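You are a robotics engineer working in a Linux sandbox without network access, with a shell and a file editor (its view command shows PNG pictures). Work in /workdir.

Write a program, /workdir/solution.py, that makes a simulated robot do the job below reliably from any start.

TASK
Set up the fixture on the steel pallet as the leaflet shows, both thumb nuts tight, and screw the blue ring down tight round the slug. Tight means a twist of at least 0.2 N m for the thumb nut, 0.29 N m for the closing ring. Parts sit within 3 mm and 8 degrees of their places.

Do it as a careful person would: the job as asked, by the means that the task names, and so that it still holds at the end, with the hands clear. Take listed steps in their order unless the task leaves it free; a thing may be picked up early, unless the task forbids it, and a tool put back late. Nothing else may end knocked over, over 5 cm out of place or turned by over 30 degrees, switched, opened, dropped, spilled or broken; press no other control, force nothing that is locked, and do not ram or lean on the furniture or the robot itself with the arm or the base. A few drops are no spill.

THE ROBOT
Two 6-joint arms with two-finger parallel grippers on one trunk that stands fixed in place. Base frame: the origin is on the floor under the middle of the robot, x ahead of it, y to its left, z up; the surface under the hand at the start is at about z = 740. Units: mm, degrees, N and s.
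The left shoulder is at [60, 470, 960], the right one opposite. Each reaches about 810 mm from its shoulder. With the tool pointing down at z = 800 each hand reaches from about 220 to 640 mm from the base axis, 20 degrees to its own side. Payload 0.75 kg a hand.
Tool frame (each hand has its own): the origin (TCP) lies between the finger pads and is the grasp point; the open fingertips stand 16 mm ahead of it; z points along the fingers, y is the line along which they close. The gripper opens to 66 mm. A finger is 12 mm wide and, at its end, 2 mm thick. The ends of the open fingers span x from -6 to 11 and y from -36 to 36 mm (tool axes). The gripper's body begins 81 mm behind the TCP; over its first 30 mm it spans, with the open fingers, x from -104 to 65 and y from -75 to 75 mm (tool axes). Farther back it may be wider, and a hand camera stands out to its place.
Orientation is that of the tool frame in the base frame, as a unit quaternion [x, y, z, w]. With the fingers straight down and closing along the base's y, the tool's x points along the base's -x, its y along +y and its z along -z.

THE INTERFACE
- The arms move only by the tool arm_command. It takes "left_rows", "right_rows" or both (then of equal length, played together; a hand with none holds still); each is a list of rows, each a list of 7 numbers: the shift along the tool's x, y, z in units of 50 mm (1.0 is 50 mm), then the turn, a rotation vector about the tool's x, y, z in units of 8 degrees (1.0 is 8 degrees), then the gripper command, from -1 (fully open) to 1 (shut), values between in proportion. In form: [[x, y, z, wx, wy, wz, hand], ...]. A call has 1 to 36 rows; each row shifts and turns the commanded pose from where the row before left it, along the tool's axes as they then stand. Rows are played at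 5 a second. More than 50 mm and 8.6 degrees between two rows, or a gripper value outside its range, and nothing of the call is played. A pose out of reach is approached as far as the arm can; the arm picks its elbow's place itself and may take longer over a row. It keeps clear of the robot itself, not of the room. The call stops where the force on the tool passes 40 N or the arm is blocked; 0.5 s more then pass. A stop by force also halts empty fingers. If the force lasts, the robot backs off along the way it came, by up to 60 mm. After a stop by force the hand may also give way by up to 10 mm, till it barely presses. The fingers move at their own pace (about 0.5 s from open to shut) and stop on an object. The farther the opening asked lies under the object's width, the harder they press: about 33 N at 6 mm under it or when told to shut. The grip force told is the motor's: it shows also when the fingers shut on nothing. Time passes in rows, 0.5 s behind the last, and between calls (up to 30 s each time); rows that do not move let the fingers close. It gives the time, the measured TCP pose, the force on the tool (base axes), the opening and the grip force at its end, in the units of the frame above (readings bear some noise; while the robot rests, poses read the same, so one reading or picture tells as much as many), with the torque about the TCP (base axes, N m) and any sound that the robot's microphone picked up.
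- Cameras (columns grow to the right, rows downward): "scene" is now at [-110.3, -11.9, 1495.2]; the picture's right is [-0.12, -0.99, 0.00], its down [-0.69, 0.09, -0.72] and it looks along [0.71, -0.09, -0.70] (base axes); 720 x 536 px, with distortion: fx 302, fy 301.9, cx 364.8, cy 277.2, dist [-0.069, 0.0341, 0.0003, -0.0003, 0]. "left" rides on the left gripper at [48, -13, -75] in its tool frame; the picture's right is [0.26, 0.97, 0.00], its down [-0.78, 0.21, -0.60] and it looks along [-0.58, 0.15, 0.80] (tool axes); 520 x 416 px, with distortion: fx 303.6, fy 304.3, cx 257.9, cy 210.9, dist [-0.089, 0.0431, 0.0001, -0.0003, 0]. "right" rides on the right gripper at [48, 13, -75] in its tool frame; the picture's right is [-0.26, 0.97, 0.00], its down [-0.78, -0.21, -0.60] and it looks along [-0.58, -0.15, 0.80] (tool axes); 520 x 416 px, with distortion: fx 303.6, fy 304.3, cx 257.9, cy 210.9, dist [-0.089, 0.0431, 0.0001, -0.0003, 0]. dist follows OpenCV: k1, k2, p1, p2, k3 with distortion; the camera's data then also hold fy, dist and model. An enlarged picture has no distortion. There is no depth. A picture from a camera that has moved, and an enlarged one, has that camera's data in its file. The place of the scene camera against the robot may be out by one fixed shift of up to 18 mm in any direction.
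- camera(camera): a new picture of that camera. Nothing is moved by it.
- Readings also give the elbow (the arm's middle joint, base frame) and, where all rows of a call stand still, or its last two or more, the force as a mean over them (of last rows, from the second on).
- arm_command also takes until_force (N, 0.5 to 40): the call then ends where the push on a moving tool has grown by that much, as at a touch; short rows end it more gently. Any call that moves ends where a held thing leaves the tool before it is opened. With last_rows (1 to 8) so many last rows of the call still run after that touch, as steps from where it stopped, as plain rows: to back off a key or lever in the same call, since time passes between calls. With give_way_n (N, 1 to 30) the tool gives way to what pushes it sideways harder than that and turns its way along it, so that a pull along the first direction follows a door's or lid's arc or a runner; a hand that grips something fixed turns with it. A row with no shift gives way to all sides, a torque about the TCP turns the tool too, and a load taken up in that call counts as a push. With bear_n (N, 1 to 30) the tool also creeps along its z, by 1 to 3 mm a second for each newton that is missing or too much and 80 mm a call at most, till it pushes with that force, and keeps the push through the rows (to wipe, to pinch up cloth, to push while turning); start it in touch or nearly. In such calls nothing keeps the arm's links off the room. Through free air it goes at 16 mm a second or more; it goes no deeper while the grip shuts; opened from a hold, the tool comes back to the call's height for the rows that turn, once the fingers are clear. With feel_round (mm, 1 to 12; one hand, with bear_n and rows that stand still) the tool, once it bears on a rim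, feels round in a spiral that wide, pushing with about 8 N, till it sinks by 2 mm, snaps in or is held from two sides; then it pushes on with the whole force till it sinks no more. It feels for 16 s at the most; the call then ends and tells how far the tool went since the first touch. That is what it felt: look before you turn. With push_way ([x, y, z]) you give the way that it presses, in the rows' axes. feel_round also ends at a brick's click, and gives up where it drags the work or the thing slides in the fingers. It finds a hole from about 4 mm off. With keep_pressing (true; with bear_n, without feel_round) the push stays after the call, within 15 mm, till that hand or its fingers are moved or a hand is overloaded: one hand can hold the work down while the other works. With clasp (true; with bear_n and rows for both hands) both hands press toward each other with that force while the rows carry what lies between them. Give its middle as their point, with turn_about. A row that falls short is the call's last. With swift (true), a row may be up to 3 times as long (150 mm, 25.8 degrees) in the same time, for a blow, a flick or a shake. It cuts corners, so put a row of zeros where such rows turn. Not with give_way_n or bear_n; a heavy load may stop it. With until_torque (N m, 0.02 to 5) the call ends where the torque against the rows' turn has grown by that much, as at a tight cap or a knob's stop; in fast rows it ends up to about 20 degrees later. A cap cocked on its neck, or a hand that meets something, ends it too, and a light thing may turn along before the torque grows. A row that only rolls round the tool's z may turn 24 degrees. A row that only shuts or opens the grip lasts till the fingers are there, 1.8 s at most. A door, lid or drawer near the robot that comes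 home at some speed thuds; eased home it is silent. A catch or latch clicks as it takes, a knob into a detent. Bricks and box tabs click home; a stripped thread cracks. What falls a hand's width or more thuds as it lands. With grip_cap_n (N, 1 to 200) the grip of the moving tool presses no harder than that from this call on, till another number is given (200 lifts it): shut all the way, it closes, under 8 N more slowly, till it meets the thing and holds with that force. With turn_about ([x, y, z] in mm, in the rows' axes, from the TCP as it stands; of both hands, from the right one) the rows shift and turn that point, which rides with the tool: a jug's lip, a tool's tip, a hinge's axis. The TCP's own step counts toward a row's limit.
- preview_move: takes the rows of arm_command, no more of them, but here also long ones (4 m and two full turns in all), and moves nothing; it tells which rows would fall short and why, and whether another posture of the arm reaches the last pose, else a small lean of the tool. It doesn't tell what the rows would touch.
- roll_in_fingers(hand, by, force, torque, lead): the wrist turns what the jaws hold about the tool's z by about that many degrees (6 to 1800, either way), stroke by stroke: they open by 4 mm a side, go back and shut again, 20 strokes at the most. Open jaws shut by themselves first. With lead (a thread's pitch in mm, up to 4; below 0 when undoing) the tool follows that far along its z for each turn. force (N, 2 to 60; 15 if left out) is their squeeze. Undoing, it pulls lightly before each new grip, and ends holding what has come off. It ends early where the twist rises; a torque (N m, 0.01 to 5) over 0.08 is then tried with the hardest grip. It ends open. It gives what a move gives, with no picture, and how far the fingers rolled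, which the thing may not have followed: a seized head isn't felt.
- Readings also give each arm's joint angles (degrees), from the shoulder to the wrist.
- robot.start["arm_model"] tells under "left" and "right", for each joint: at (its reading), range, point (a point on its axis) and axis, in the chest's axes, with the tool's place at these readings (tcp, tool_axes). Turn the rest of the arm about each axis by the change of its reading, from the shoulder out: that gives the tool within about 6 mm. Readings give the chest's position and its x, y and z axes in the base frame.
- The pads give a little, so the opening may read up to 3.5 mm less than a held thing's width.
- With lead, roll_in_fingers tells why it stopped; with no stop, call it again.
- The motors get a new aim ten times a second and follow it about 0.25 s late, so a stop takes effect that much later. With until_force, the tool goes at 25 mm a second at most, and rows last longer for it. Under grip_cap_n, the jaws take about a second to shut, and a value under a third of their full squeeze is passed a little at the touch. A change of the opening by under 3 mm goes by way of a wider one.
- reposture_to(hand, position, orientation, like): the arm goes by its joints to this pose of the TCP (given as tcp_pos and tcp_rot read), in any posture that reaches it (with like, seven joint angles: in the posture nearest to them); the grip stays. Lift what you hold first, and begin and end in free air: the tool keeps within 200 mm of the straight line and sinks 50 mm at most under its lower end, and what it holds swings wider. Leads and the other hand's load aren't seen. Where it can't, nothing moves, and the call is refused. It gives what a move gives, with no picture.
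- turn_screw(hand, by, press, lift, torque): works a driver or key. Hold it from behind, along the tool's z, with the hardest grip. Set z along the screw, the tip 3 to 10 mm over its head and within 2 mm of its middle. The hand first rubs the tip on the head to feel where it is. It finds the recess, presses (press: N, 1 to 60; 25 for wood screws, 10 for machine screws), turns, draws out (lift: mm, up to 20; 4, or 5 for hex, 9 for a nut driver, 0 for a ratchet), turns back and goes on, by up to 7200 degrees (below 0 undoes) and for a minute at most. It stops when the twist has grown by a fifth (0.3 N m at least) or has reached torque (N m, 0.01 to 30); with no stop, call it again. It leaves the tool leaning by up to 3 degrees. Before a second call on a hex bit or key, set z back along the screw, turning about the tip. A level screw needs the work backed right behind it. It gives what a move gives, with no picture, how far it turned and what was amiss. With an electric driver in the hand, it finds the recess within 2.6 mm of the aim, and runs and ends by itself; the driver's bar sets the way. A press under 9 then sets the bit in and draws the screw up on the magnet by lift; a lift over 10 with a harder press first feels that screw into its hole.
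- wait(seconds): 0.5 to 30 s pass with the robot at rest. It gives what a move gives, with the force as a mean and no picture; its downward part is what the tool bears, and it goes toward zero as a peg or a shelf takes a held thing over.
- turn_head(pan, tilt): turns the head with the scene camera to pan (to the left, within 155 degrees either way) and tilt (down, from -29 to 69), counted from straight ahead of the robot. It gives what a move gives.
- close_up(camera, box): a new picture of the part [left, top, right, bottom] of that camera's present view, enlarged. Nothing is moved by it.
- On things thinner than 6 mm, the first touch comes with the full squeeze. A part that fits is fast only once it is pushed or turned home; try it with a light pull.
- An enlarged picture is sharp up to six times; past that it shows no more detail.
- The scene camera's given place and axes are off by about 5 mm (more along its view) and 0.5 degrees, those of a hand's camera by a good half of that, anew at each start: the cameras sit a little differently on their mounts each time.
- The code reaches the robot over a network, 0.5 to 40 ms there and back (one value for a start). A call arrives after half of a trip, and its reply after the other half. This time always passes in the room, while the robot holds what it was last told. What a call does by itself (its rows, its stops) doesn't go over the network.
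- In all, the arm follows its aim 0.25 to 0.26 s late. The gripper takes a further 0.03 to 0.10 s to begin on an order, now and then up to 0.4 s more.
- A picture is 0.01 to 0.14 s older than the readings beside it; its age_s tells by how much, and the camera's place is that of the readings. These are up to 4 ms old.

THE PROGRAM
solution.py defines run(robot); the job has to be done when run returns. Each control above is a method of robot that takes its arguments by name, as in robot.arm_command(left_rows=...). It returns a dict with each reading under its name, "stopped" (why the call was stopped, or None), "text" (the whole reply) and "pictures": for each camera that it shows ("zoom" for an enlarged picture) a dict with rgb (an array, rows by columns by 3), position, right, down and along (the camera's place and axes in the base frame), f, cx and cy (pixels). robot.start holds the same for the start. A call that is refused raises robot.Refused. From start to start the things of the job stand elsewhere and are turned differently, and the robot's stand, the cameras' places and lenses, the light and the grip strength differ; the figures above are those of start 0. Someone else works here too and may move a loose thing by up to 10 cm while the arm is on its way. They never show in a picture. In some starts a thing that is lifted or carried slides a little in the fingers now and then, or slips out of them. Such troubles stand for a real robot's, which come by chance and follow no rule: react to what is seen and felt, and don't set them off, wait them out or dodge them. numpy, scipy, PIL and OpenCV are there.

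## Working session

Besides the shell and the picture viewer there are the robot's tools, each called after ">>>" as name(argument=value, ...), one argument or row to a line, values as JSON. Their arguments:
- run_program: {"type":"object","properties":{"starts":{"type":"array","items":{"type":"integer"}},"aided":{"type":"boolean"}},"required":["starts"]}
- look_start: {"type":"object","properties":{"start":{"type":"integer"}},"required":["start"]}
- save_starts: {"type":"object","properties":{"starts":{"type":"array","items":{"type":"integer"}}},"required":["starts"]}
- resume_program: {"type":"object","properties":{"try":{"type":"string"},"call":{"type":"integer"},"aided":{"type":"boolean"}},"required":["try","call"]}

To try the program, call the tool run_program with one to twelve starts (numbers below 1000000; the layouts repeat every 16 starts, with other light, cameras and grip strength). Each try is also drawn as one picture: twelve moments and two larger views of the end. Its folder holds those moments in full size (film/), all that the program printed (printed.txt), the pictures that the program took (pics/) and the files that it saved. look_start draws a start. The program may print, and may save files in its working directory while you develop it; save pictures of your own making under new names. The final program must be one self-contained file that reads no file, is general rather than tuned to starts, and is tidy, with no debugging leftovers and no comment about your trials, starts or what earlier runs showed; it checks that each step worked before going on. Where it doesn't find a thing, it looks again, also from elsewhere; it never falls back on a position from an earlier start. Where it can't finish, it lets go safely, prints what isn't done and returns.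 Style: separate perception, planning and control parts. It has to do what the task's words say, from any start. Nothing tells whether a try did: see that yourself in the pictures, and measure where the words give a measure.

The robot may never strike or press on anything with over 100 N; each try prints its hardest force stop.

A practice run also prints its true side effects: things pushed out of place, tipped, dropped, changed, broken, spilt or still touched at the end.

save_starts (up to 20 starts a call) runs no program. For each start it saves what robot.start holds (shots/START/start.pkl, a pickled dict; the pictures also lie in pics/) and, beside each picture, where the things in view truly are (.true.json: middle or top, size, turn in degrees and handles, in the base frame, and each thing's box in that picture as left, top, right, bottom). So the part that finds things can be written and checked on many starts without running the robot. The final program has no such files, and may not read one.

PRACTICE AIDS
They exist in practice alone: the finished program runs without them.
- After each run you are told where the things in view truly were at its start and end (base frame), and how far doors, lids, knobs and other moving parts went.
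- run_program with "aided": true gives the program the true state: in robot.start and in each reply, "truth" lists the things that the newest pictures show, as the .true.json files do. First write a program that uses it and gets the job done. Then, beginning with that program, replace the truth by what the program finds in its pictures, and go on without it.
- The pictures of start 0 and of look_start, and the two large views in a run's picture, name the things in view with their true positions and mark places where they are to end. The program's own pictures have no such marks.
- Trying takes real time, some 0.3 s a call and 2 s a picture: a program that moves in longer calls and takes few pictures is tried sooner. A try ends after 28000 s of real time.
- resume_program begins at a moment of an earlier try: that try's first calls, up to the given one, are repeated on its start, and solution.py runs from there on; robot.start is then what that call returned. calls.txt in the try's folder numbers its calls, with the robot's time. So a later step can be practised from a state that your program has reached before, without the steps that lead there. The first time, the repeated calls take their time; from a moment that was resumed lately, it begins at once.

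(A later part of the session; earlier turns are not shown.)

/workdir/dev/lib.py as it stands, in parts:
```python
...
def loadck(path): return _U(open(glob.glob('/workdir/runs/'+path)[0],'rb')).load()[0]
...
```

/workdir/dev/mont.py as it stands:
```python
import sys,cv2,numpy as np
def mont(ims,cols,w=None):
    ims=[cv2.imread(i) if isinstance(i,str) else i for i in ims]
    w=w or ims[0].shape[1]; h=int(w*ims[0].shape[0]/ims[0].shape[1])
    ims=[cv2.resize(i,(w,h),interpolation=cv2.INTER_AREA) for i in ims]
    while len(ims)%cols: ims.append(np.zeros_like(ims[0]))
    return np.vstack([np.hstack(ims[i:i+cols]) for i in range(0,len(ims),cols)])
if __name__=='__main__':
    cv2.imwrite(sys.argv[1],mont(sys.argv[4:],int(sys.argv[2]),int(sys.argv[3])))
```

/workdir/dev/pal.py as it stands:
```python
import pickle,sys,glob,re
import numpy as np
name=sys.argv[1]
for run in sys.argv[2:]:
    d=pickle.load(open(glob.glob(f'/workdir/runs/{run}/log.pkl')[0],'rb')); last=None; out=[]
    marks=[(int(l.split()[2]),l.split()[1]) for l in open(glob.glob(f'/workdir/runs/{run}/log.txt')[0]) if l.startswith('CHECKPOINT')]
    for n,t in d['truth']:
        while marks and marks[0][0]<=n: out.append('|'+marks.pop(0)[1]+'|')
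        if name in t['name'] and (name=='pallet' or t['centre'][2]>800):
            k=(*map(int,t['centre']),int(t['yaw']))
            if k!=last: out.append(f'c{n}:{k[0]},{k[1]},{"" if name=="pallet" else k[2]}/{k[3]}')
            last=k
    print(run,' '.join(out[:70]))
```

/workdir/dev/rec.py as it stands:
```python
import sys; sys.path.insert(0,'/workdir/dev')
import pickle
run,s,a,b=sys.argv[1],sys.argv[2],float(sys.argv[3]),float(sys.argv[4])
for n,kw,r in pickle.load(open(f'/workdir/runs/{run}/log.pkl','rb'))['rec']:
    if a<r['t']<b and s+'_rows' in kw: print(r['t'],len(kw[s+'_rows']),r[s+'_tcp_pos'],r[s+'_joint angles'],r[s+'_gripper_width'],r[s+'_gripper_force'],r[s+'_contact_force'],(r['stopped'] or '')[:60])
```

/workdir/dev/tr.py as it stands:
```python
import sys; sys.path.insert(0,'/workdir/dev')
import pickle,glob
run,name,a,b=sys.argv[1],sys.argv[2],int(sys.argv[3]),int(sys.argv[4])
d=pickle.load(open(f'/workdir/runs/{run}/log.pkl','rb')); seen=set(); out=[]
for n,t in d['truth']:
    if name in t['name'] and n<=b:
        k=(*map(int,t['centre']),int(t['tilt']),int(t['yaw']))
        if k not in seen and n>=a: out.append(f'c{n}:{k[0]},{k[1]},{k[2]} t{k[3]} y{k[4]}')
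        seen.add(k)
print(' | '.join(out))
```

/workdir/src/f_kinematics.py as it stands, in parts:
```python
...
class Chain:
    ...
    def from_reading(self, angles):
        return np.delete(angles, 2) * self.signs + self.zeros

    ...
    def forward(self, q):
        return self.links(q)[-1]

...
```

View /workdir/v/a.png

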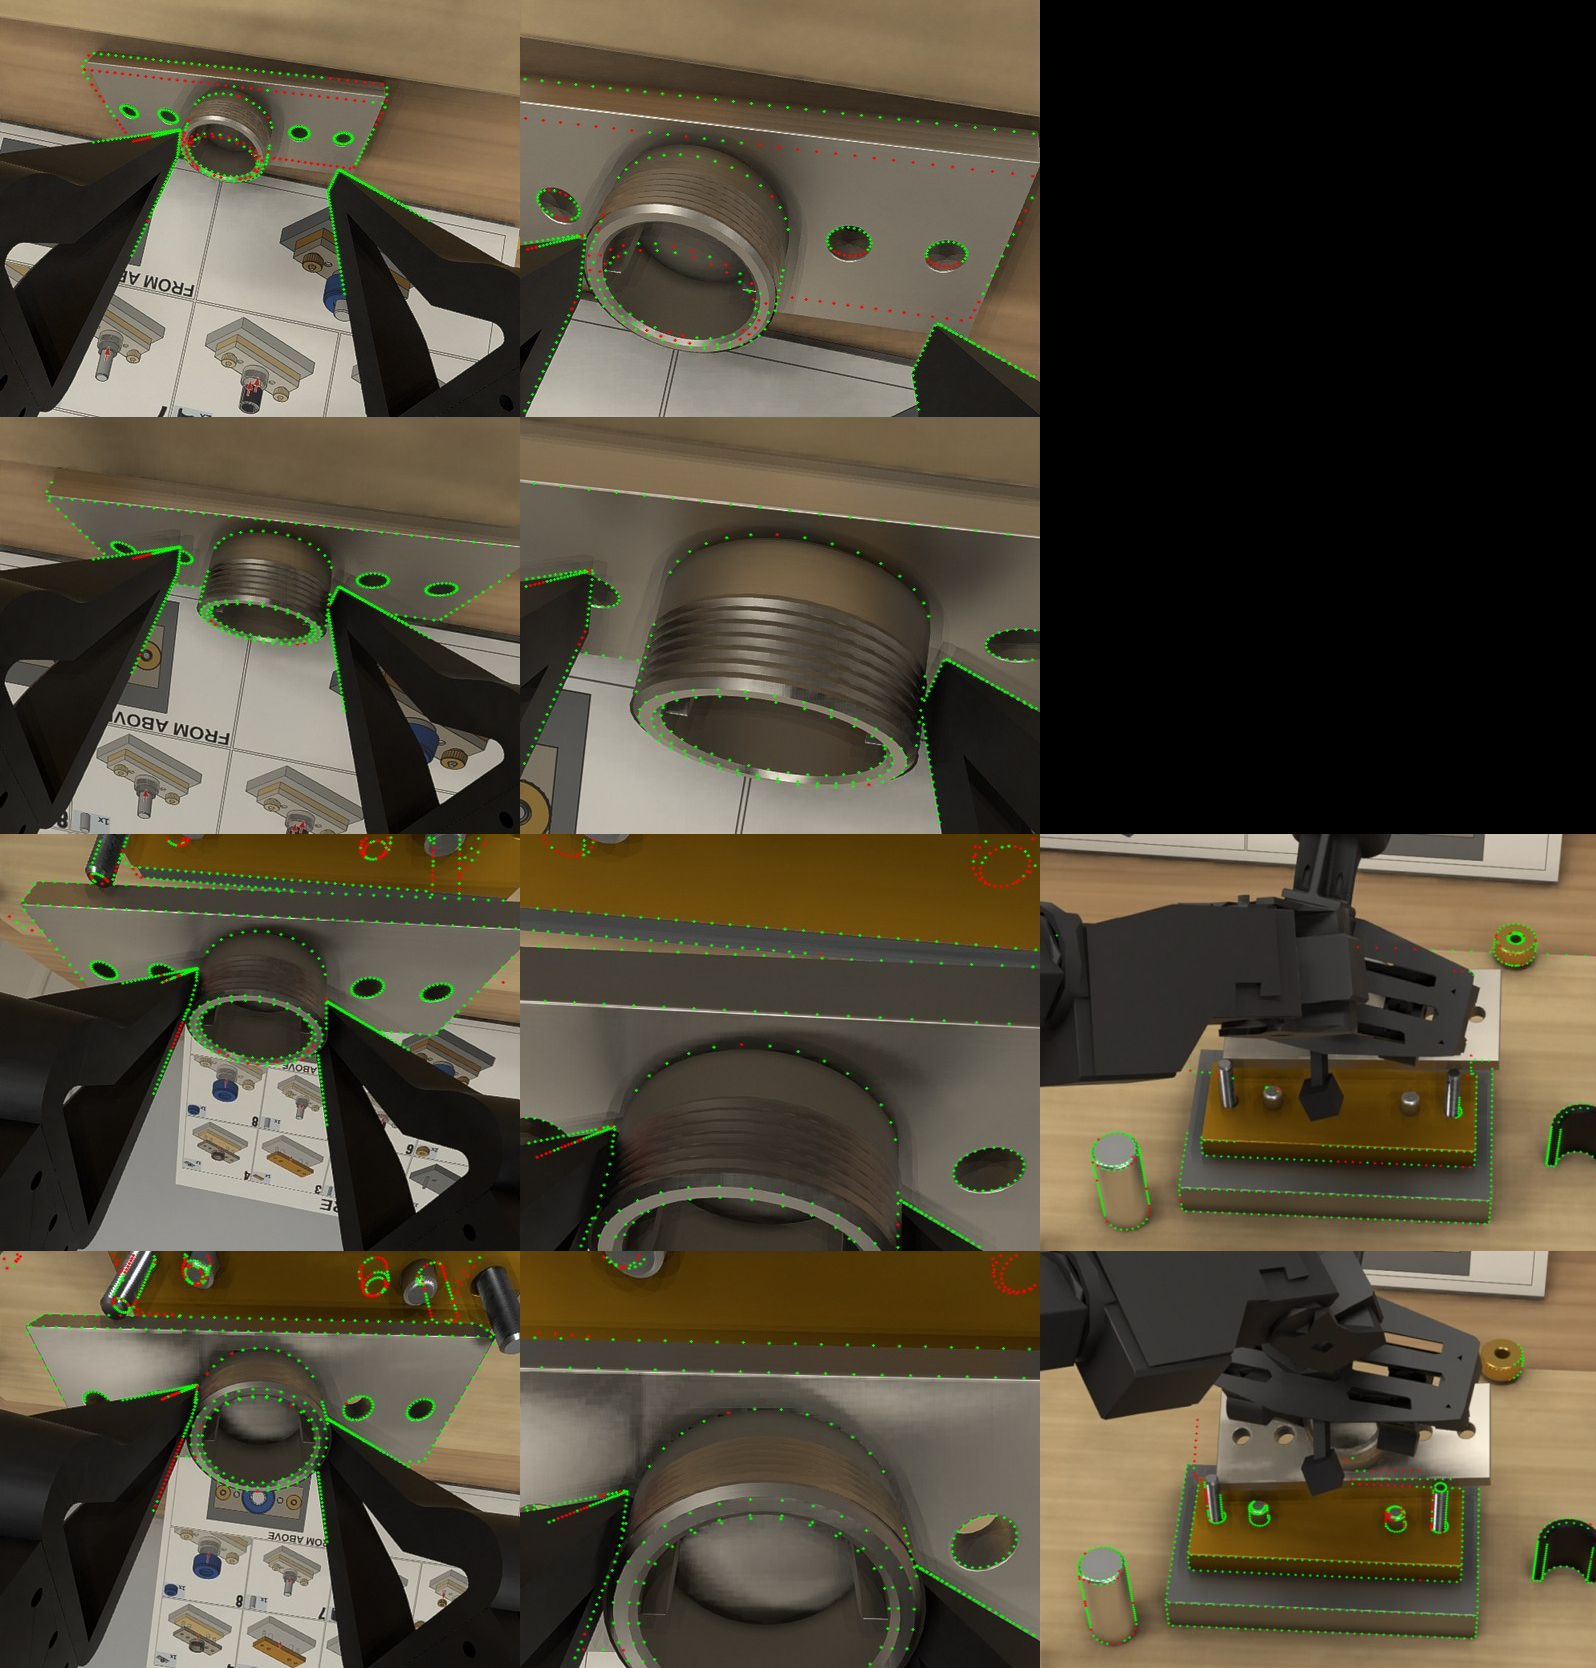

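```bash
cd /workdir; sed -n '/CHECKPOINT jaw/,/CHECKPOINT ring/p' runs/021_start15/log.txt | cut -c1-200 | head -60; python3 dev/tr.py 021_start15 jaw 0 900; ls runs/021_start15 | grep -v look
```

```text
CHECKPOINT jaw 415
PLAN jaw right cost 1.75 lean 15 depth 7 seat True [ 440.81 -207.53  776.5 ] [-0.01  0.    1.  ] [440.92   2.26 806.  ] [-0.  0.  1.]
   look48 c419 t567 r d [ 0.7  0.4  1.4  0.1 -0.2 -0. ] q0.78 jaw0.89 0.3s
   look49 c422 t570 r d [-0.3 -0.  -0.3 -0.1  0.   0. ] q0.87 jaw0.91 0.2s
   CALL 425 arm_command {} | t: 575.3 / right joints allow a turn about the tool's z of: [140.0, -200.0] / stopped in row 8 (right hand): the held thing left the tool; the commanded pose is now the me
SETBACK the jaw slipped out of the fingers
SURVEY2 c434 6s pallet0.89 holder0.95 ring0.77 slug0.80 jaw0.88 jaw0.85![-1  1  1]t85/90 missing []
PLAN jaw right cost 1.76 lean 15 depth 7 seat True [ 440.32 -132.01  777.  ] [-0.  0.  1.] [440.41   2.57 806.  ] [-0.  0.  1.]
   look50 c437 t594 r d [ 0.1 -0.3 -0.4  0.1 -0.   0.2] q0.82 jaw0.83 0.8s
   look51 c440 t597 r d [-0.1 -0.3  0.1  0.   0.1  0. ] q0.82 jaw0.91 0.3s
   look52 c447 t609 r d [-0.2  0.3 -0.2 -0.1 -0.1 -0. ] q0.79 pallet0.77 chuck0.87 jaw0.86 hold [-0.4 -0.   0.4 -0.2  0.  -0.5] 0.7s
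   look53 c451 t611 r d [ 0.  -0.1  0.1 -0.   0.   0. ] q0.81 pallet0.79 riser0.00 chuck0.87 jaw0.83 hold [-0.1 -0.   0.3 -0.1  0.1  0.3] 0.7s
   enter jaw miss 0.8 from 2.3 to -10.7 [-0.14  0.16] [-5.4 -7.6 -0.7]
   sink jaw 0.0 [0.33 0.69] [ 0.4 -1.1  2.4]
   look54 c468 t631 r d [-0.1  0.1 -0.  -0.   0.1  0. ] q0.77 pallet0.83 riser0.00 chuck0.87 jaw0.69 0.7s
   gauge -1.2 [-0.43  0.24] 0.4 0.69
PLAN jaw right cost 10.11 lean 90 depth 7 seat False [ 452.49 -204.32  767.63] [-0.99 -0.11  0.02] [ 373.55 -107.55  776.1 ] [ 0.87 -0.5   0.  ]
   look55 c471 t641 r d [ 0.3  0.6  0.8  0.1 -0.1 -0.1] q0.79 jaw0.83 0.2s
   look56 c474 t644 r d [-0.1 -0.  -0.2 -0.   0.  -0. ] q0.77 jaw0.75![ 0  0 -1]t86/90 0.2s
   look57 c481 t655 r d [ 0.8 -0.5 -0.3  0.   0.1 -0.2] q0.84 jaw0.77 hold [ 0.3 -0.2 -0.8 -0.  -1.4  0. ] 0.8s
PLAN jaw right cost 4.85 lean 42 depth 7 seat True [ 389.73 -116.23  766.05] [ 0.87 -0.5   0.  ] [440.85   2.5  806.  ] [-0.  0.  1.]
   look58 c489 t667 r d [ 1.4 -0.3 -1.  -0.3 -0.8  0.1] q0.53 jaw0.35![ 3  3 -1]t91/90 1.2s
   look59 c492 t672 r d [-0.8 -0.5 -0.2 -0.   0.2  0. ] q0.80 jaw0.78 0.3s
   look60 c499 t684 r d [-0.6 -0.1 -0.5 -0.2  0.1  0.3] q0.72 pallet0.95 chuck0.83 jaw0.46 jaw0.75 hold [-0.4 -0.3 -0.  -0.1 -0.3  0.1] 0.8s
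   look61 c503 t686 r d [-0.1 -0.   0.1 -0.   0.   0. ] q0.77 pallet0.89 chuck0.83 jaw0.62 jaw0.75 hold [-0.   0.3  0.  -0.1 -0.1 -0.6] 0.7s
   enter jaw miss 0.7 from 4.2 to -6.8 [ 0.04 -0.09] [-0.1 -1.8  1.2]
   sink jaw 6.7 [1.62 0.35] [-3.3 -3.2  8. ]
   sink jaw 5.5 [2.08 0.4 ] [ -7.8 -12.4  10.5]
   sink jaw 0.3 [2.2  0.23] [-5.5 -2.5 10.6]
   look62 c514 t700 r d [ 0.1 -0.  -0.   0.   0.   0. ] q0.77 pallet0.90 riser0.98 chuck0.87 jaw0.43 jaw0.52 0.8s
   gauge -0.9 [0.57 0.33] 1.6 0.71
CHECKPOINT slug 514
PLAN slug right cost 0.73 lean -15 depth 7 seat True [ 582.38 -155.35  787.03] [ 0. -0.  1.] [441.1    2.43 806.  ] [-0.  0.  1.]
   look63 c517 t709 r d [-0.5 -0.1 -1.2 -0.   0.2 -0.2] q0.74 slug0.74 0.2s
   look64 c520 t712 r d [-0.1  0.  -0.1 -0.   0.  -0. ] q0.84 slug0.87 0.2s
   look65 c527 t720 r d [-0.2  0.2  0.3  0.1 -0.  -0.2] q0.74 chuck0.83 jaw0.48 jaw0.58 slug0.82 hold [ 0.2 -0.5 -0.   0.4  0.2 -0.3] 1.0s
   look66 c531 t722 r d [-0.  -0.  -0.3 -0.  -0.  -0. ] q0.76 chuck0.84 jaw0.52 jaw0.65 slug0.81 hold [ 0.  -0.  -0.1  0.1 -0.  -0. ] 1.0s
   enter slug miss 0.9 from 3.7 to -7.6 [-1.05  0.82] [-2.4 -3.4  0.2]
   sink slug 0.1 [-1.17  0.34] [0.4 0.4 2.7]
   look67 c540 t733 r d [ 0.  -0.1  0.  -0.   0.   0. ] q0.78 pallet0.89 chuck0.84 slug0.79 jaw0.62 jaw0.46 0.9s
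   gauge 0.5 [-1.07  0.16] 0.1 0.79
CHECKPOINT ring 540
c1:450,-135,777 t0 y-90 | c1:450,-210,777 t0 y-90 | c424:450,-209,777 t0 y-90 | c425:462,-208,766 t90 y-83 | c443:437,-1,858 t1 y90 | c444:438,0,861 t1 y90 | c448:439,-1,850 t1 y89 | c452:440,0,849 t0 y90 | c453:440,0,848 t0 y90 | c454:439,-1,852 t0 y90 | c456:440,1,855 t1 y90 | c457:440,1,858 t1 y90 | c458:439,1,856 t0 y90 | c459:440,1,853 t0 y90 | c460:441,1,847 t0 y90 | c461:440,0,840 t0 y90 | c462:440,1,827 t0 y90 | c463:439,0,825 t0 y90 | c477:463,-208,766 t90 y-84 | c478:401,-122,782 t87 y60 | c482:399,-120,773 t88 y61 | c483:398,-119,766 t88 y61 | c484:399,-119,766 t88 y61 | c485:397,-121,766 t90 y61 | c495:398,-120,766 t90 y61 | c496:459,-2,859 t178 y90 | c500:458,-1,853 t179 y90 | c504:459,1,854 t180 y90 | c505:459,0,843 t179 y90 | c506:439,0,825 t0 y89 | c506:460,0,833 t180 y90 | c507:460,0,832 t179 y90 | c508:439,0,825 t2 y89 | c508:460,0,826 t179 y90 | c509:460,0,827 t178 y90 | c510:440,0,825 t0 y90 | c510:459,0,825 t180 y90 | c532:440,0,825 t1 y90 | c533:439,1,825 t2 y90 | c533:459,1,825 t180 y89 | c534:439,1,825 t0 y89 | c563:460,0,825 t180 y90 | c617:440,0,825 t0 y89
calls.txt
ck_chuck_115.pkl
ck_jaw_415.pkl
ck_nut_145.pkl
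ck_pin_18.pkl
ck_ring_540.pkl
ck_riser_75.pkl
ck_slug_514.pkl
film
film.png
log.pkl
log.txt
pics
printed.txt
solution.py
survey1.jpg
survey1.pkl
survey1_raw.jpg
survey2.jpg
survey2.pkl
survey2_raw.jpg
```

```bash
cd /workdir; cat > dev/raw.py <<'E'
import sys,cv2,glob,pickle,numpy as np
d=glob.glob(f'/workdir/runs/{sys.argv[1]}*')[0]; k=int(sys.argv[2]); ims=[]
for n in sys.argv[3:]:
    v=pickle.load(open(f'{d}/look{int(n):03d}.pkl','rb'))['views']
    im=cv2.imdecode(v[k][0],1)[...,::-1]; im=(255*(im/255.)**0.7).astype(np.uint8); ims.append(cv2.resize(im,(520,416)))
while len(ims)%3: ims.append(ims[0]*0)
cv2.imwrite('/workdir/v/a.png',np.vstack([np.hstack(ims[i:i+3]) for i in range(0,len(ims),3)]))
E
python3 dev/raw.py 021_start15 1 48 49 53 55 56 57 58 59 61
```

```text
(no output)
```

View /workdir/v/a.png

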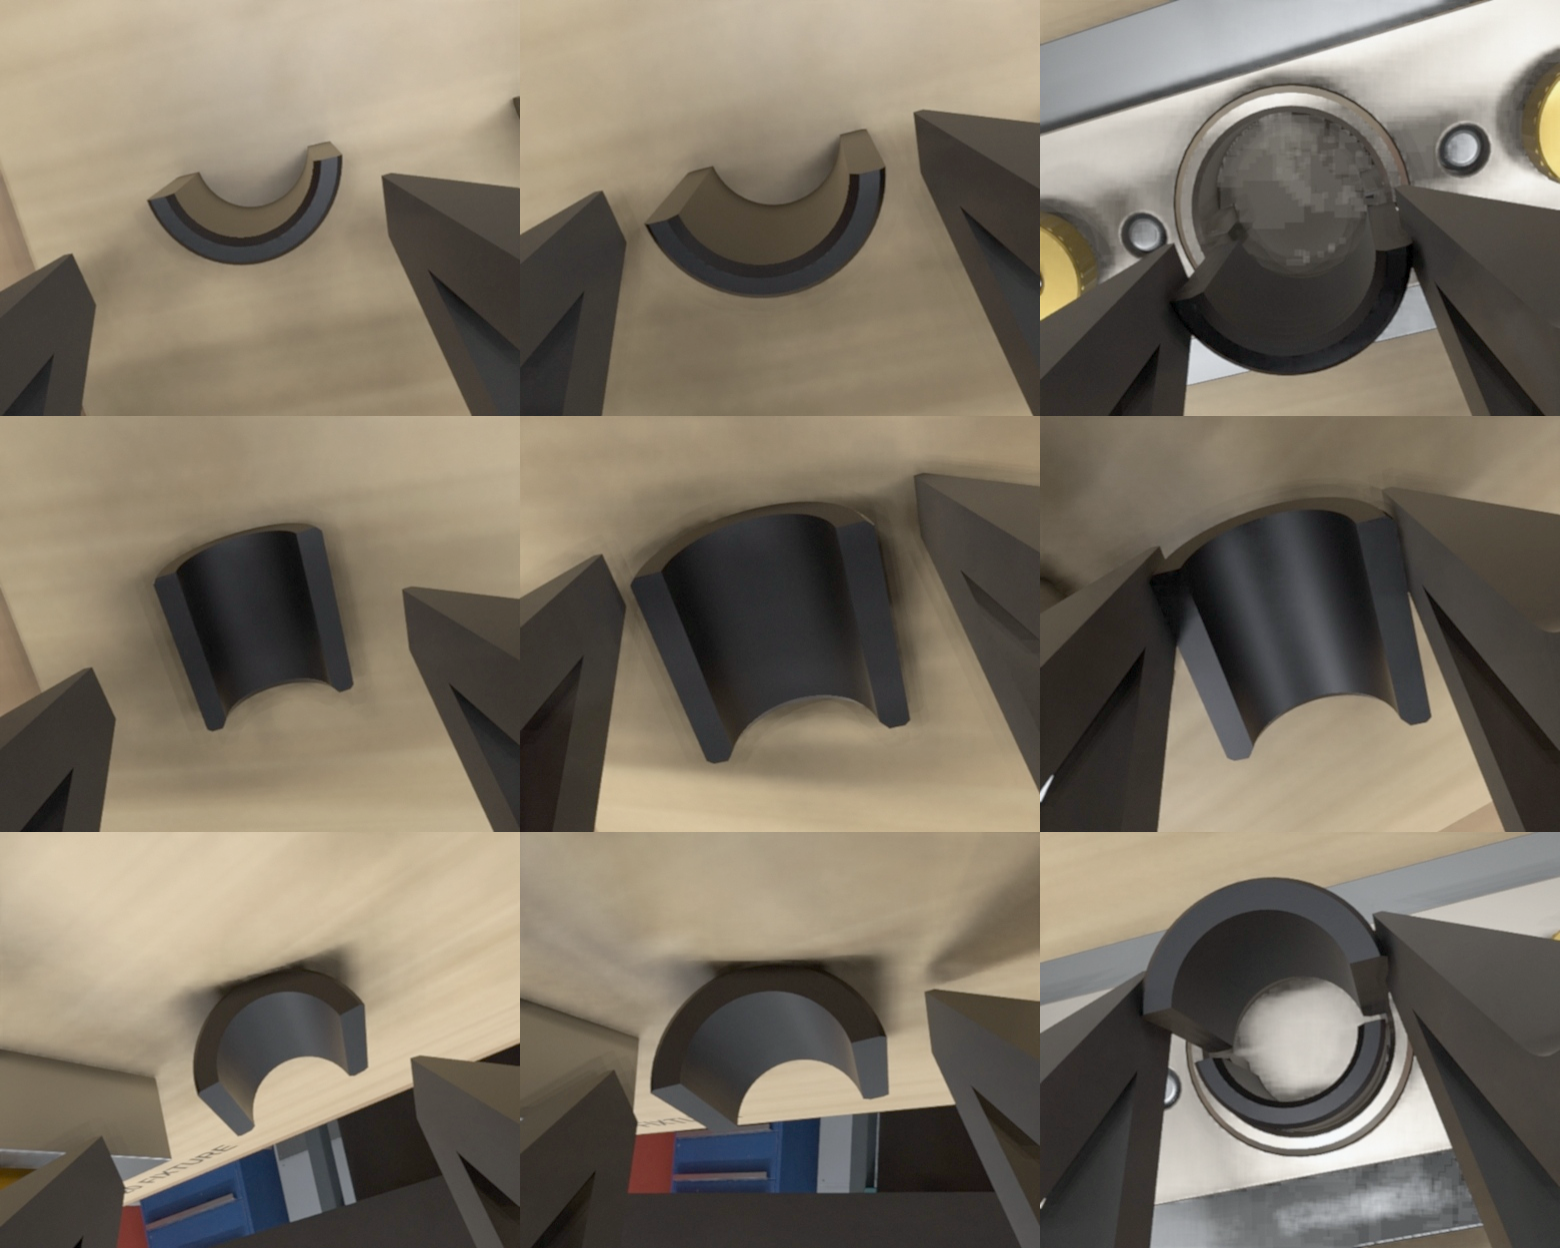

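```bash
cd /workdir; grep -h -B5 -A1 "^SETBACK" runs/021_start6/log.txt | cut -c1-330; echo ======; grep -h -B9 -A1 "^SETBACK" runs/021_start8/log.txt | cut -c1-300; echo; grep -c SETBACK runs/021*/log.txt runs/019*/log.txt
```

```text
CHECKPOINT chuck 98
PLAN chuck left cost 1.23 lean -20 depth 7 seat True [537.1   54.38 775.82] [-0. -0.  1.] [387.04 -49.6  794.  ] [-0.  0.  1.]
   look16 c101 t126 l d [-1.  -0.1 -1.4  0.2  0.1 -0. ] q0.83 chuck0.85 0.2s
   look17 c104 t129 l d [-0.1 -0.   0.  -0.  -0.1 -0. ] q0.85 chuck0.86 0.2s
   CALL 109 arm_command {} | t: 136.8 / left joints allow a turn about the tool's z of: [180.0, -170.0] / stops so far: 1 / stopped in row 9 (left hand): the arm was blocked; the commanded pose is now the measured one
SETBACK the arm was stopped: stopped in row 9 (left hand): the arm was blocked; the commanded pose is now the measured one
   look18 c114 t144 l d [-0.3 -0.6 -0.2  0.  -0.  -0.1] q0.05 chuck0.87 hold [-0.1  0.2 -0.  -0.2 -0.3 -0.1] 0.6s
======
   enter riser miss 0.5 from 4.0 to -7.7 [ 0.69 -0.34] [ 0.8  0.5 -0.9]
   sink riser 0.4 [-0.61 -0.13] [-1.2 -2.   7.3]
   look18 c118 t164 r d [-0.2  0.3 -0.   0.  -0.   0.1] q0.75 pallet0.90 board0.93 riser0.90 pin0.52 pin0.46 0.6s
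   gauge 0.2 [-0.9  -0.46] 0.2 0.90
CHECKPOINT chuck 118
PLAN chuck left cost 3.28 lean -42 depth 7 seat True [608.65 104.58 774.42] [0.38 0.01 0.92] [442.45 -95.02 794.  ] [-0. -0.  1.]
   look19 c122 t175 l d [ 1.2 -2.   3.1 -0.3 -0.4 -0. ] q0.83 chuck0.84![-2  2  0]t22/22 0.3s
   look20 c125 t178 l d [-0.1  0.2 -0.2  0.   0.   0. ] q0.83 chuck0.83![-2  2  0]t22/22 0.2s
   CALL 128 arm_command {} | t: 185.1 / left joints allow a turn about the tool's z of: [180.0, -170.0] / stops so far: 1 / stopped in row 10 (left hand): the arm was blocked; the commanded pose is now the measured one
SETBACK the arm was stopped: stopped in row 10 (left hand): the arm was blocked; the commanded pose is now the measured one
   look21 c133 t196 l d [-1.2  1.1 -4.5  0.4  0.3 -0. ] q0.76 chuck0.89 hold [-2.9 -0.   2.6  0.1 -7.5 -0.4] 0.9s
--
   enter slug miss 0.6 from 4.0 to 1.3 [1.46 0.28] [-0.9  1.9 10.4]
   look70 c573 t794 r d [-0.  -0.3 -1.2 -0.1  0.2 -0. ] q0.55 chuck0.13![-4 -4  0]t0/0 jaw0.36![-5 -4 -1]t1/0 jaw0.33![-4 -4 -2]t1/0 slug0.89 hold [ 0.1 -0.1 -0.1  0.   0.1 -0.1] 1.8s
   enter slug miss 0.6 from 3.4 to 0.5 [1.22 0.11] [-1.3  1.1  7.3]
   look71 c581 t803 r d [-0.2 -0.  -0.4 -0.1  0.   0. ] q0.56 chuck0.16![-4 -4  0]t0/0 jaw0.37![-5 -4 -1]t1/0 jaw0.56![-3 -4 -2]t1/0 slug0.87 hold [ 0.   0.  -0.  -0.   0.1  0. ] 1.8s
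   enter slug miss 0.8 from 4.4 to -0.1 [ 0.51 -0.18] [-3.5 -5.9  8.3]
   look72 c589 t811 r d [ 0.  -0.   0.2 -0.  -0.  -0. ] q0.58 chuck0.16![-4 -4 -1]t0/0 jaw0.49![-5 -4 -1]t1/0 jaw0.57![-3 -4 -2]t0/0 slug0.90 hold [ 0.  0. -0. -0. -0.  0.] 1.8s
   enter slug miss 0.9 from 3.0 to 0.0 [1.87 0.47] [-2.5 -1.9  9.3]
   look73 c600 t824 r d [-0.1  0.1 -0.3 -0.   0.   0. ] q0.57 chuck0.18![-4 -4 -1]t0/0 jaw0.37![-6 -5 -1]t1/0 jaw0.62![-3 -3 -2]t0/0 slug0.88 hold [ 0.1  0.1 -0.  -0.1  0.1  0.1] 1.7s
   enter slug miss 0.7 from 3.5 to -0.3 [1.27 0.3 ] [-2.  -0.3  7.7]
SETBACK the slug does not go in
   look74 c611 t840 r d [-4.8 -5.5  2.6  0.7  0.1  1.5] q0.76 slug0.84![-7 -7  1]t1/179 hold [-0.2  0.   0.1 -0.  -0.5  0. ] 1.5s

runs/021_start13/log.txt:0
runs/021_start15/log.txt:1
runs/021_start2/log.txt:7
runs/021_start4/log.txt:10
runs/021_start5/log.txt:0
runs/021_start6/log.txt:1
runs/021_start7/log.txt:0
runs/021_start8/log.txt:2
runs/019_start1/log.txt:1
runs/019_start10/log.txt:0
runs/019_start14/log.txt:1
runs/019_start2/log.txt:8
```

```bash
cd /workdir; python3 dev/rec.py 021_start6 left 128 146; python3 dev/rec.py 021_start8 left 177 190; python3 - <<'E'
import pickle,numpy as np
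np.set_printoptions(precision=1,suppress=True,linewidth=200)
for run,t in (('021_start6',136.8),('021_start8',185.1)):
    d=pickle.load(open(f'/workdir/runs/{run}/log.pkl','rb'))
    for n,kw,r in d['rec']:
        if abs(r['t']-t)<0.05: print(r['text'][:900]); 
    for side,q0,path,q,kw in d['moves']:
        if side=='left' and np.abs(path[-1]-q).max()>8: print(run,q0); print(path); print('at',q)
E
python3 dev/pal.py pallet 021_start8; grep -n "SCREW\|BORNE\|CHECK" runs/021_start8/log.txt
```

```text
129.1 12 [551.7, 60.8, 788.9] [39.5, 60.4, 0.0, 44.5, 1.0, 57.8, -1.0] 58.7 0.1 [-5.6, 5.2, 0.0] 
130.5 3 [554.9, 56.5, 793.8] [39.5, 60.4, 0.0, 43.8, 1.4, 57.3, -0.9] 58.7 0.1 [5.8, -4.3, 0.6] 
131.6 3 [552.1, 59.5, 785.3] [39.5, 60.9, 0.0, 44.1, 1.3, 57.5, -1.4] 58.5 0.0 [1.8, -3.3, 1.5] 
132.8 3 [552.5, 58.9, 787.8] [39.5, 60.7, 0.0, 44.0, 1.3, 57.6, -1.0] 58.7 0.1 [-5.0, 3.6, -0.3] 
134.2 1 [552.4, 59.1, 788.0] [39.5, 60.8, 0.0, 44.0, 1.3, 57.8, -1.1] 44.8 25.4 [-4.3, 3.4, 0.1] 
136.8 17 [527.7, 51.9, 818.2] [42.1, 60.4, 0.0, 37.7, -1.0, 70.4, 4.8] 44.8 24.9 [-7.2, 6.5, -2.2] stopped in row 9 (left hand): the arm was blocked; the comma
139.3 10 [525.5, 53.0, 851.9] [42.1, 59.4, 0.0, 33.1, -0.8, 76.9, 4.5] 44.8 24.7 [6.1, -5.6, -3.1] 
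143.8 11 [512.4, 115.1, 810.8] [39.2, 42.8, 0.0, 74.8, -4.5, 44.5, 14.3] 44.8 25.3 [4.1, -2.7, -2.8] 
178.5 9 [620.3, 101.3, 799.9] [30.1, 61.8, 0.0, 42.3, 14.2, 50.8, 0.0] 58.6 0.0 [-6.1, 2.8, 0.3] 
180.7 3 [622.5, 99.8, 797.5] [30.2, 62.4, 0.0, 41.9, 14.1, 50.0, 0.4] 58.6 0.2 [-7.5, 4.8, -1.1] 
182.2 1 [623.7, 99.8, 799.0] [30.2, 62.4, 0.0, 41.5, 14.0, 50.2, 0.5] 46.1 24.5 [2.9, 0.0, 1.5] 
185.1 21 [598.9, 82.7, 826.4] [33.4, 61.1, 0.0, 37.1, 8.8, 59.9, 5.9] 46.1 24.0 [-8.0, 7.5, -2.1] stopped in row 10 (left hand): the arm was blocked; the comm
187.7 10 [596.8, 86.3, 850.2] [33.2, 60.6, 0.0, 33.1, 8.7, 66.0, 6.7] 46.1 24.3 [10.4, -6.8, -4.1] 
t: 136.8
left_tcp_pos: [527.7, 51.9, 818.2]
left_tcp_rot: [0.32, 0.942, -0.033, 0.096]
left_contact_force: [-7.2, 6.5, -2.2]
left_torque: [-0.12, -0.05, -0.01]
left_gripper_width: 44.8
left_gripper_force: 24.9
left_joint angles: [42.1, 60.4, 0.0, 37.7, -1.0, 70.4, 4.8]
left_elbow: [274.9, 274.3, 1055.8]
right_tcp_pos: [338.8, -473.0, 1030.8]
right_tcp_rot: [0.005, 1.0, 0.006, 0.005]
right_contact_force: [0.6, -0.1, 0.6]
right_torque: [-0.01, -0.01, 0.01]
right_gripper_width: 18.0
right_gripper_force: 0.0
right_joint angles: [-1.1, -15.2, 0.0, 111.8, 0.7, 82.8, -0.7]
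right_elbow: [36.5, -468.3, 1264.7]
left joints allow a turn about the tool's z of: [180.0, -170.0]
chest position: [-0.2, -0.0, 959.9]
chest axes: [[1.0, 0.0, -0.0001], [0.0, 1.0, 0.0], [0.0001, 0.0, 1.0]]
head pan, tilt: [2.9, 52.0]
stops so far: 1
stopped in row 9 (left hand): the arm was blocked; the commanded pose is now
021_start6 [-39.5  72.   32.7  -1.3  57.8   1.1]
[[-39.5  70.9  32.3  -1.3  59.2   1. ]
 [-39.5  68.9  30.8  -1.2  62.7   0.9]
 [-39.5  67.5  28.2  -1.2  66.8   0.8]
 [-39.5  67.   26.2  -1.2  69.3   0.8]
 [-39.5  66.9  25.4  -1.2  70.2   0.7]
 [-40.9  66.5  26.1  -0.3  70.1  -1.8]
 [-44.1  65.6  27.9   1.6  69.6  -7.5]
 [-47.3  64.7  29.6   3.5  69.2 -13.2]
 [-50.5  63.8  31.3   5.4  68.8 -18.9]
 [-53.7  62.9  33.1   7.3  68.4 -24.6]
 [-56.9  62.   34.8   9.2  68.  -30.3]
 [-58.7  61.5  35.7  10.2  67.8 -33.4]
 [-59.3  61.3  36.1  10.6  67.7 -34.6]
 [-59.3  61.7  36.9  10.7  66.6 -34.8]]
at [-42.1  71.7  26.4   1.   70.4  -4.8]
t: 185.1
left_tcp_pos: [598.9, 82.7, 826.4]
left_tcp_rot: [0.208, 0.957, -0.132, 0.154]
left_contact_force: [-8.0, 7.5, -2.1]
left_torque: [-0.04, -0.1, 0.03]
left_gripper_width: 46.1
left_gripper_force: 24.0
left_joint angles: [33.4, 61.1, 0.0, 37.1, 8.8, 59.9, 5.9]
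left_elbow: [303.8, 311.3, 1055.6]
right_tcp_pos: [332.9, -476.1, 1030.8]
right_tcp_rot: [-0.044, 0.999, 0.005, -0.012]
right_contact_force: [-0.6, -0.2, 0.1]
right_torque: [-0.03, -0.02, 0.0]
right_gripper_width: 64.6
right_gripper_force: 0.0
right_joint angles: [-1.6, -15.0, 0.0, 111.6, 0.5, 84.8, -6.7]
right_elbow: [41.4, -468.1, 1264.7]
left joints allow a turn about the tool's z of: [180.0, -170.0]
chest position: [0.2, 0.1, 959.8]
chest axes: [[1.0, 0.0, -0.0001], [0.0, 1.0, -0.0001], [0.0001, 0.0001, 1.0]]
head pan, tilt: [3.0, 52.1]
stops so far: 1
stopped in row 10 (left hand): the arm was blocked; the commanded pos
021_start8 [-30.1  73.6  30.2 -14.   50.2  -0.5]
[[-30.1  72.7  30.  -13.8  51.4  -0.8]
 [-30.1  70.8  28.9 -13.5  54.3  -1.4]
 [-30.1  69.3  26.8 -13.1  57.7  -2.2]
 [-30.1  68.5  23.8 -12.7  61.6  -2.9]
 [-30.1  68.3  21.5 -12.5  64.1  -3.4]
 [-30.1  68.3  20.5 -12.5  65.   -3.5]
 [-31.5  67.9  21.8 -11.2  63.3  -4.6]
 [-34.5  66.9  24.8  -8.3  59.5  -6.9]
 [-37.5  65.8  27.8  -5.4  55.7  -9.3]
 [-40.6  64.8  30.8  -2.6  51.9 -11.6]
 [-43.6  63.8  33.7   0.3  48.1 -13.9]
 [-46.6  62.8  36.7   3.1  44.3 -16.3]
 [-49.6  61.8  39.7   6.   40.5 -18.6]
 [-52.7  60.8  42.7   8.9  36.7 -21. ]
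 [-55.7  59.8  45.6  11.7  32.9 -23.3]
 [-57.4  59.2  47.3  13.3  30.8 -24.6]
 [-58.   59.   47.9  13.9  30.  -25.1]
 [-58.   59.4  48.1  14.2  29.4 -25.4]]
at [-33.4  72.4  25.9  -8.8  59.9  -5.9]
021_start8 c1:450,-100,/-90 |pin| |riser| |chuck| |nut| c371:449,-100,/-90 c381:450,-101,/-90 c382:449,-101,/-90 c384:453,-94,/-90 |jaw| |slug| |ring|
2:CHECKPOINT pin 18
21:CHECKPOINT riser 74
35:CHECKPOINT chuck 118
53:CHECKPOINT nut 170
64:SCREW a thumb nut right 0 300.0
120:BORNE a thumb nut 0.325
130:SCREW a thumb nut right 0 305.0
202:BORNE a thumb nut 0.28
203:CHECKPOINT jaw 466
223:CHECKPOINT slug 530
254:CHECKPOINT ring 648
264:SCREW the ring right 0 305.0
282:BORNE the ring 0.62
```

```bash
cd /workdir; sed -n 121,202p runs/021_start8/log.txt | cut -c1-200 | grep -v "tighten"; sed -n 203,232p runs/021_start8/log.txt | cut -c1-210
```

```text
PLAN nut left cost 1.17 lean -20 depth 4 seat True [425.18  47.77 766.73] [-0.  0.  1.] [441.81 -33.07 806.  ] [-0. -0.  1.]
   look39 c301 t426 l d [ 2.  -0.5  0.6 -0.2 -0.3  0. ] q0.84 nut0.80 0.4s
   look40 c304 t429 l d [ 0.3 -0.1  0.1 -0.  -0.  -0. ] q0.88 nut0.88 0.3s
   look41 c310 t435 l d [-1.8 -0.3  0.4  0.1  0.1 -0.1] q0.84 nut0.90 hold [ 0.3  0.1 -0.1 -0.2 -0.1  0.2] 0.7s
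   look42 c314 t437 l d [ 0.1  0.1 -0.1 -0.  -0.   0. ] q0.84 nut0.90 hold [ 0.   0.  -0.  -0.1 -0.   0.1] 0.6s
   enter nut miss 0.8 from 3.1 to -9.4 [-0.67 -0.04] [ 0.6 -0.9  1.6]
   sink nut 7.0 [-0.02 -0.48] [-2.7  3.   9.4]
   look43 c323 t447 l d [-0.1 -0.3  0.  -0.  -0.   0. ] q0.87 nut0.81 0.5s
   gauge 7.7 [-0.02 -0.09] 0.7 0.81
SCREW a thumb nut right 0 305.0
   look44 c329 t463 r d [-0.1  0.2 -0.2  0.1  0.  -0.1] q0.81 nut0.80 pin0.85 0.8s
   gauge 7.8 [ 0.03 -0.02] 0.5 0.80
   look45 c333 t466 r d [-0.   0.  -0.1  0.   0.  -0. ] q0.80 nut0.83 0.5s
   gauge 7.8 [-0.02  0.08] 0.7 0.83
   stroke 0 147 [ 0.12 -0.19 20.14] [4.7 6.  7.3] 0.03 False 
   stroke 1 147 [-0.26 -0.29 20.16] [ 1.8 -1.   4. ] 0.01 False 
   look46 c347 t491 r d [-0.1  0.  -0.   0.  -0.  -0. ] q0.83 nut0.82 pin0.00 0.7s
   gauge 5.7 [0.03 0.09] 0.4 0.82
   stroke 2 147 [-0.28 -0.24 19.67] [-4.5 -6.  -0.6] 0.06 False 
   stroke 3 147 [-0.35 -0.41 19.79] [-5.2 -6.7 -0.2] 0.06 False 
   look47 c360 t518 r d [ 0.  -0.   0.1  0.   0.   0. ] q0.77 nut0.78 pin0.20 0.6s
   gauge 3.5 [0.09 0.02] 0.2 0.78
   stroke 4 147 [ 0.07  0.06 18.21] [4.5 3.8 9.1] 0.02 False 
   stroke 5 147 [-0.44 -0.88 20.53] [3.5 2.1 5.7] 0.06 False 
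   look48 c376 t548 r d [ 0.1 -0.3 -0.1 -0.   0.  -0. ] q0.77 nut0.76 pin0.83 0.6s
   gauge 1.5 [0.12 0.  ] 0.1 0.76
   stroke 6 147 [-0.13 -0.25 15.61] [ 5.1  5.2 12. ] 0.06 False 
   CALL 390 arm_command {'until_torque': 0.13} | t: 573.0 / right joints allow a turn about the tool's z of: [280.0, -60.0] / stops so far: 1 / stopped in row 5 (right hand): the torque grew by the am
   stroke 7 -109 [-4.41  9.25 23.47] [-1.5 -1.2  0.3] -0.03 True strayed
   look49 c395 t576 r d [-3.2 -6.1 -0.1  0.9 -0.  -1.9] q0.68 nut0.86![-4 -6  1]t1/0 1.6s
   gauge 1.6 [0.25 0.27] 0.7 0.86
   quick None [-1.24  0.08 20.32] [ 1.6  1.9 -0.7]
   look50 c419 t598 r d [-0.1  0.1  0.2 -0.  -0.1  0.5] q0.70 nut0.87![-3 -6  0]t1/0 0.5s
   gauge 1.5 [0.44 0.23] 1.0 0.87
   CALL 424 arm_command {'until_torque': 0.13} | t: 606.1 / right joints allow a turn about the tool's z of: [230.0, -110.0] / stops so far: 1 / stopped in row 9 (right hand): the torque grew by the a
   stroke 0 -55 [ 0.12 -6.76 20.48] [ -5.4 -10.8   0.2] -0.23 True strayed
   look51 c429 t610 r d [ 0.3 -0.3 -0.  -0.1 -0.   0.3] q0.71 nut0.86![-3 -6  1]t1/0 0.5s
   gauge 1.6 [0.57 0.1 ] 1.1 0.86
   look52 c465 t639 r d [-0.   0.3  0.1 -0.  -0.   0. ] q0.74 nut0.86![-3 -6  2]t1/0 0.4s
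   gauge 1.7 [0.68 0.13] 0.9 0.86
BORNE a thumb nut 0.28
CHECKPOINT jaw 466
PLAN jaw right cost 0.43 lean 0 depth 7 seat True [ 444.37 -305.18  776.88] [-0.  0.  1.] [441.59 -94.96 806.  ] [-0. -0.  1.]
   look53 c470 t654 r d [ 2.3  6.9  1.  -0.3  0.5  1.1] q0.88 jaw0.94 0.5s
   look54 c473 t658 r d [-0.5  0.3  0.1 -0.1  0.1  0.1] q0.90 jaw0.91 0.3s
   look55 c480 t666 r d [ 0.1 -6.  -0.2 -0.5  0.1 -0.5] q0.66 pallet0.73![-4 -6  0]t0/0 riser0.85![-5 -5  0]t1/0 chuck0.81![-4 -5 -1]t0/0 jaw0.85![-4 -6 -1]t1/1 hold [ 0.1 -0.1 -0.1  0.   0.1  0.4] 2.5s
   look56 c484 t671 r d [-0.1  0.1 -0.4 -0.  -0.1  0. ] q0.67 pallet0.71![-4 -6  0]t0/0 chuck0.83![-4 -5 -1]t1/0 jaw0.85![-3 -5 -1]t1/1 hold [-0.   0.  -0.   0.  -0.1  0.1] 0.9s
   enter jaw miss 1.0 from 1.9 to -8.5 [ 0.67 -0.11] [ 7.2  6.4 -1. ]
   sink jaw -0.9 [0.91 0.3 ] [-1.1 -2.4  4.7]
   look57 c498 t688 r d [-0.   0.2 -0.   0.1 -0.1  0. ] q0.70 pallet0.78![-4 -6  0]t0/0 riser0.73![-5 -5  0]t1/0 chuck0.85![-4 -5 -1]t1/0 jaw0.73![-3 -6 -2]t0/0 0.8s
   gauge -1.5 [0.89 0.11] 0.5 0.73
PLAN jaw right cost 0.85 lean 0 depth 7 seat True [ 443.46 -229.85  776.97] [-0.01  0.01  1.  ] [441.42 -94.79 806.  ] [-0. -0.  1.]
   look58 c501 t692 r d [ 1.4  3.7  1.3  0.3 -0.4  0.2] q0.62 jaw0.91 1.4s
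   look59 c504 t696 r d [-0.5 -0.2 -0.4 -0.1  0.1 -0. ] q0.71 jaw0.89 0.3s
   look60 c512 t709 r d [-0.5 -0.8 -1.1 -0.2  0.2 -0.1] q0.74 pallet0.86![-4 -6  0]t0/0 chuck0.77![-4 -5 -1]t0/0 jaw0.53![-3 -5 -2]t0/0 jaw0.88![-6 -5 -1]t1/1 hold [-0.4 -0.1  0.6  0.   0.2  0.7] 1.2s
   look61 c516 t712 r d [ 0.1  0.  -0.1 -0.   0.   0. ] q0.76 pallet0.86![-4 -6  0]t0/0 chuck0.81![-4 -5 -1]t0/0 jaw0.56![-3 -5 -2]t1/0 jaw0.88![-5 -5 -2]t0/0 hold [ 0.  0. -0. -0. -0. -0.] 0.8s
   enter jaw miss 0.5 from 3.0 to -5.7 [0.79 0.61] [ 5.5  5.1 -0.6]
   CALL 524 arm_command {'until_force': 14} | t: 724.8 / right joints allow a turn about the tool's z of: [310.0, -30.0] / stops so far: 1 / stopped in row 5 (right hand): the force on the tool changed by as mu
   sink jaw 8.7 [0.14 0.26] [-2.7 -2.7  0.2]
   look62 c530 t729 r d [ 0.3  0.5  0.3  0.1 -0.   0. ] q0.69 chuck0.82![-4 -5 -1]t0/0 jaw0.43![-5 -5 10]t0/0 jaw0.53![-3 -5 -2]t1/0 0.8s
   gauge -0.1 [-0.39 -0.09] 0.6 0.82
CHECKPOINT slug 530
PLAN slug right cost 9.51 lean -90 depth 7 seat False [ 256.06 -267.02  752.62] [1.   0.03 0.  ] [ 384.64 -335.18  770.5 ] [1.   0.01 0.  ]
   look63 c533 t741 r d [-0.2 -1.9  0.6 -0.  -0.  -0. ] q0.84 slug0.91![ 2 -1  0]t90/90 0.3s
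   look64 c536 t744 r d [ 0.2  0.   0.6  0.  -0.   0. ] q0.93 slug0.96![ 3 -1  0]t90/90 0.2s
   look65 c542 t751 r d [-1.   2.  -0.5  0.1  0.1  0.2] q0.90 slug0.90 hold [-0.   0.8 -0.1  0.   0.5  1.1] 0.3s
PLAN slug right cost 4.38 lean -48 depth 7 seat True [ 414.09 -334.95  770.5 ] [1.   0.01 0.  ] [441.37 -94.58 806.  ] [-0. -0.  1.]
   look66 c550 t764 r d [-0.4  0.6 -2.   0.3 -0.3 -0.2] q0.58 slug0.53![ 4 -2 -1]t90/90 0.6s
   look67 c553 t768 r d [-0.2 -0.1  0.3 -0.   0.  -0. ] q0.76 slug0.83 0.2s
   look68 c560 t780 r d [3.2 0.7 1.2 0.1 0.1 0.8] q0.55 chuck0.18![-4 -4 -1]t0/0 jaw0.41![-5 -5 -1]t1/0 slug0.88 hold [ 0.2  0.  -0.2 -0.   0.4  0.1] 1.6s
   look69 c564 t784 r d [ 0.3 -0.  -0.2 -0.1  0.1  0. ] q0.51 chuck0.14![-4 -4  0]t0/0 jaw0.28![-5 -4 -1]t1/0 jaw0.49![-3 -4 -2]t1/0 slug0.88 hold [ 0.   0.  -0.  -0.   0.1  0. ] 1.9s
```

```bash
cd /workdir; cat > dev/t24.py <<'E'
from lib import *
import glob
ch=None
for run in sorted(glob.glob('/workdir/runs/019*')+glob.glob('/workdir/runs/021*')):
    d=pickle.load(open(run+'/log.pkl','rb'))
    if ch is None:
        job=loadck('021_start8/ck_chuck*'); ch={a.side:a.chain for a in job.link.arms}
    # calls while the chuck is held
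    out=[]
    for n,kw,r in d['rec']:
        for s in ('left','right'):
            if s+'_rows' in kw and 43<r[s+'_gripper_width']<47.5 and r[s+'_gripper_force']>10:
                q=ch[s].from_reading(r[s+'_joint angles'])
                m=[mv for mv in d['moves'] if mv[0]==s and np.abs(mv[3]-q).max()<0.25]
                if m and len(m[0][2])>3:
                    _,q0,path,q1,_=m[0]; p=ch[s].forward(q1)[:3,3]-ch[s].shoulder; p0=ch[s].forward(q0)[:3,3]-ch[s].shoulder
                    out.append(f'r{np.hypot(*p0[:2]):.0f}>{np.hypot(*p[:2]):.0f} sh{q0[1]:.0f}>{path[-1][1]:.0f} e{q1[1]-path[-1][1]:.1f},{q1[2]-path[-1][2]:.1f}'+('B' if r['stopped'] else ''))
    print(run[-12:],' | '.join(out))
E
cd dev; python3 t24.py
```

```text
s/019_start1 r626>611 sh69>60 e0.5,0.4
/019_start10 r529>609 sh52>60 e0.5,0.3
/019_start14 r629>620 sh70>64 e0.8,1.1
s/019_start2 r578>644 sh62>62 e0.8,-0.2
/021_start13 r490>489 sh45>50 e0.5,-0.2 | r488>544 sh50>54 e1.0,-0.2
/021_start15 r591>612 sh61>60 e1.2,-0.4
s/021_start2 r578>644 sh61>62 e0.5,0.1
s/021_start4 r677>595 sh71>49 e0.1,0.7 | r595>595 sh49>54 e-0.8,0.3
s/021_start5 r565>541 sh67>56 e0.3,0.5
s/021_start6 r641>627 sh72>62 e10.0,-10.4B | r627>625 sh72>70 e0.7,0.7 | r625>575 sh71>54 e-0.4,-0.1 | r575>572 sh54>56 e-0.1,0.0 | r576>618 sh57>59 e0.7,-0.4
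s/021_start7 r598>618 sh60>59 e0.5,-0.1
s/021_start8 r674>664 sh74>59 e12.9,-22.3B | r664>660 sh72>70 e1.4,0.9 | r660>694 sh72>69 e-0.8,0.3 | r694>696 sh68>74 e-0.2,0.1 | r434>538 sh43>56 e0.4,0.4
```

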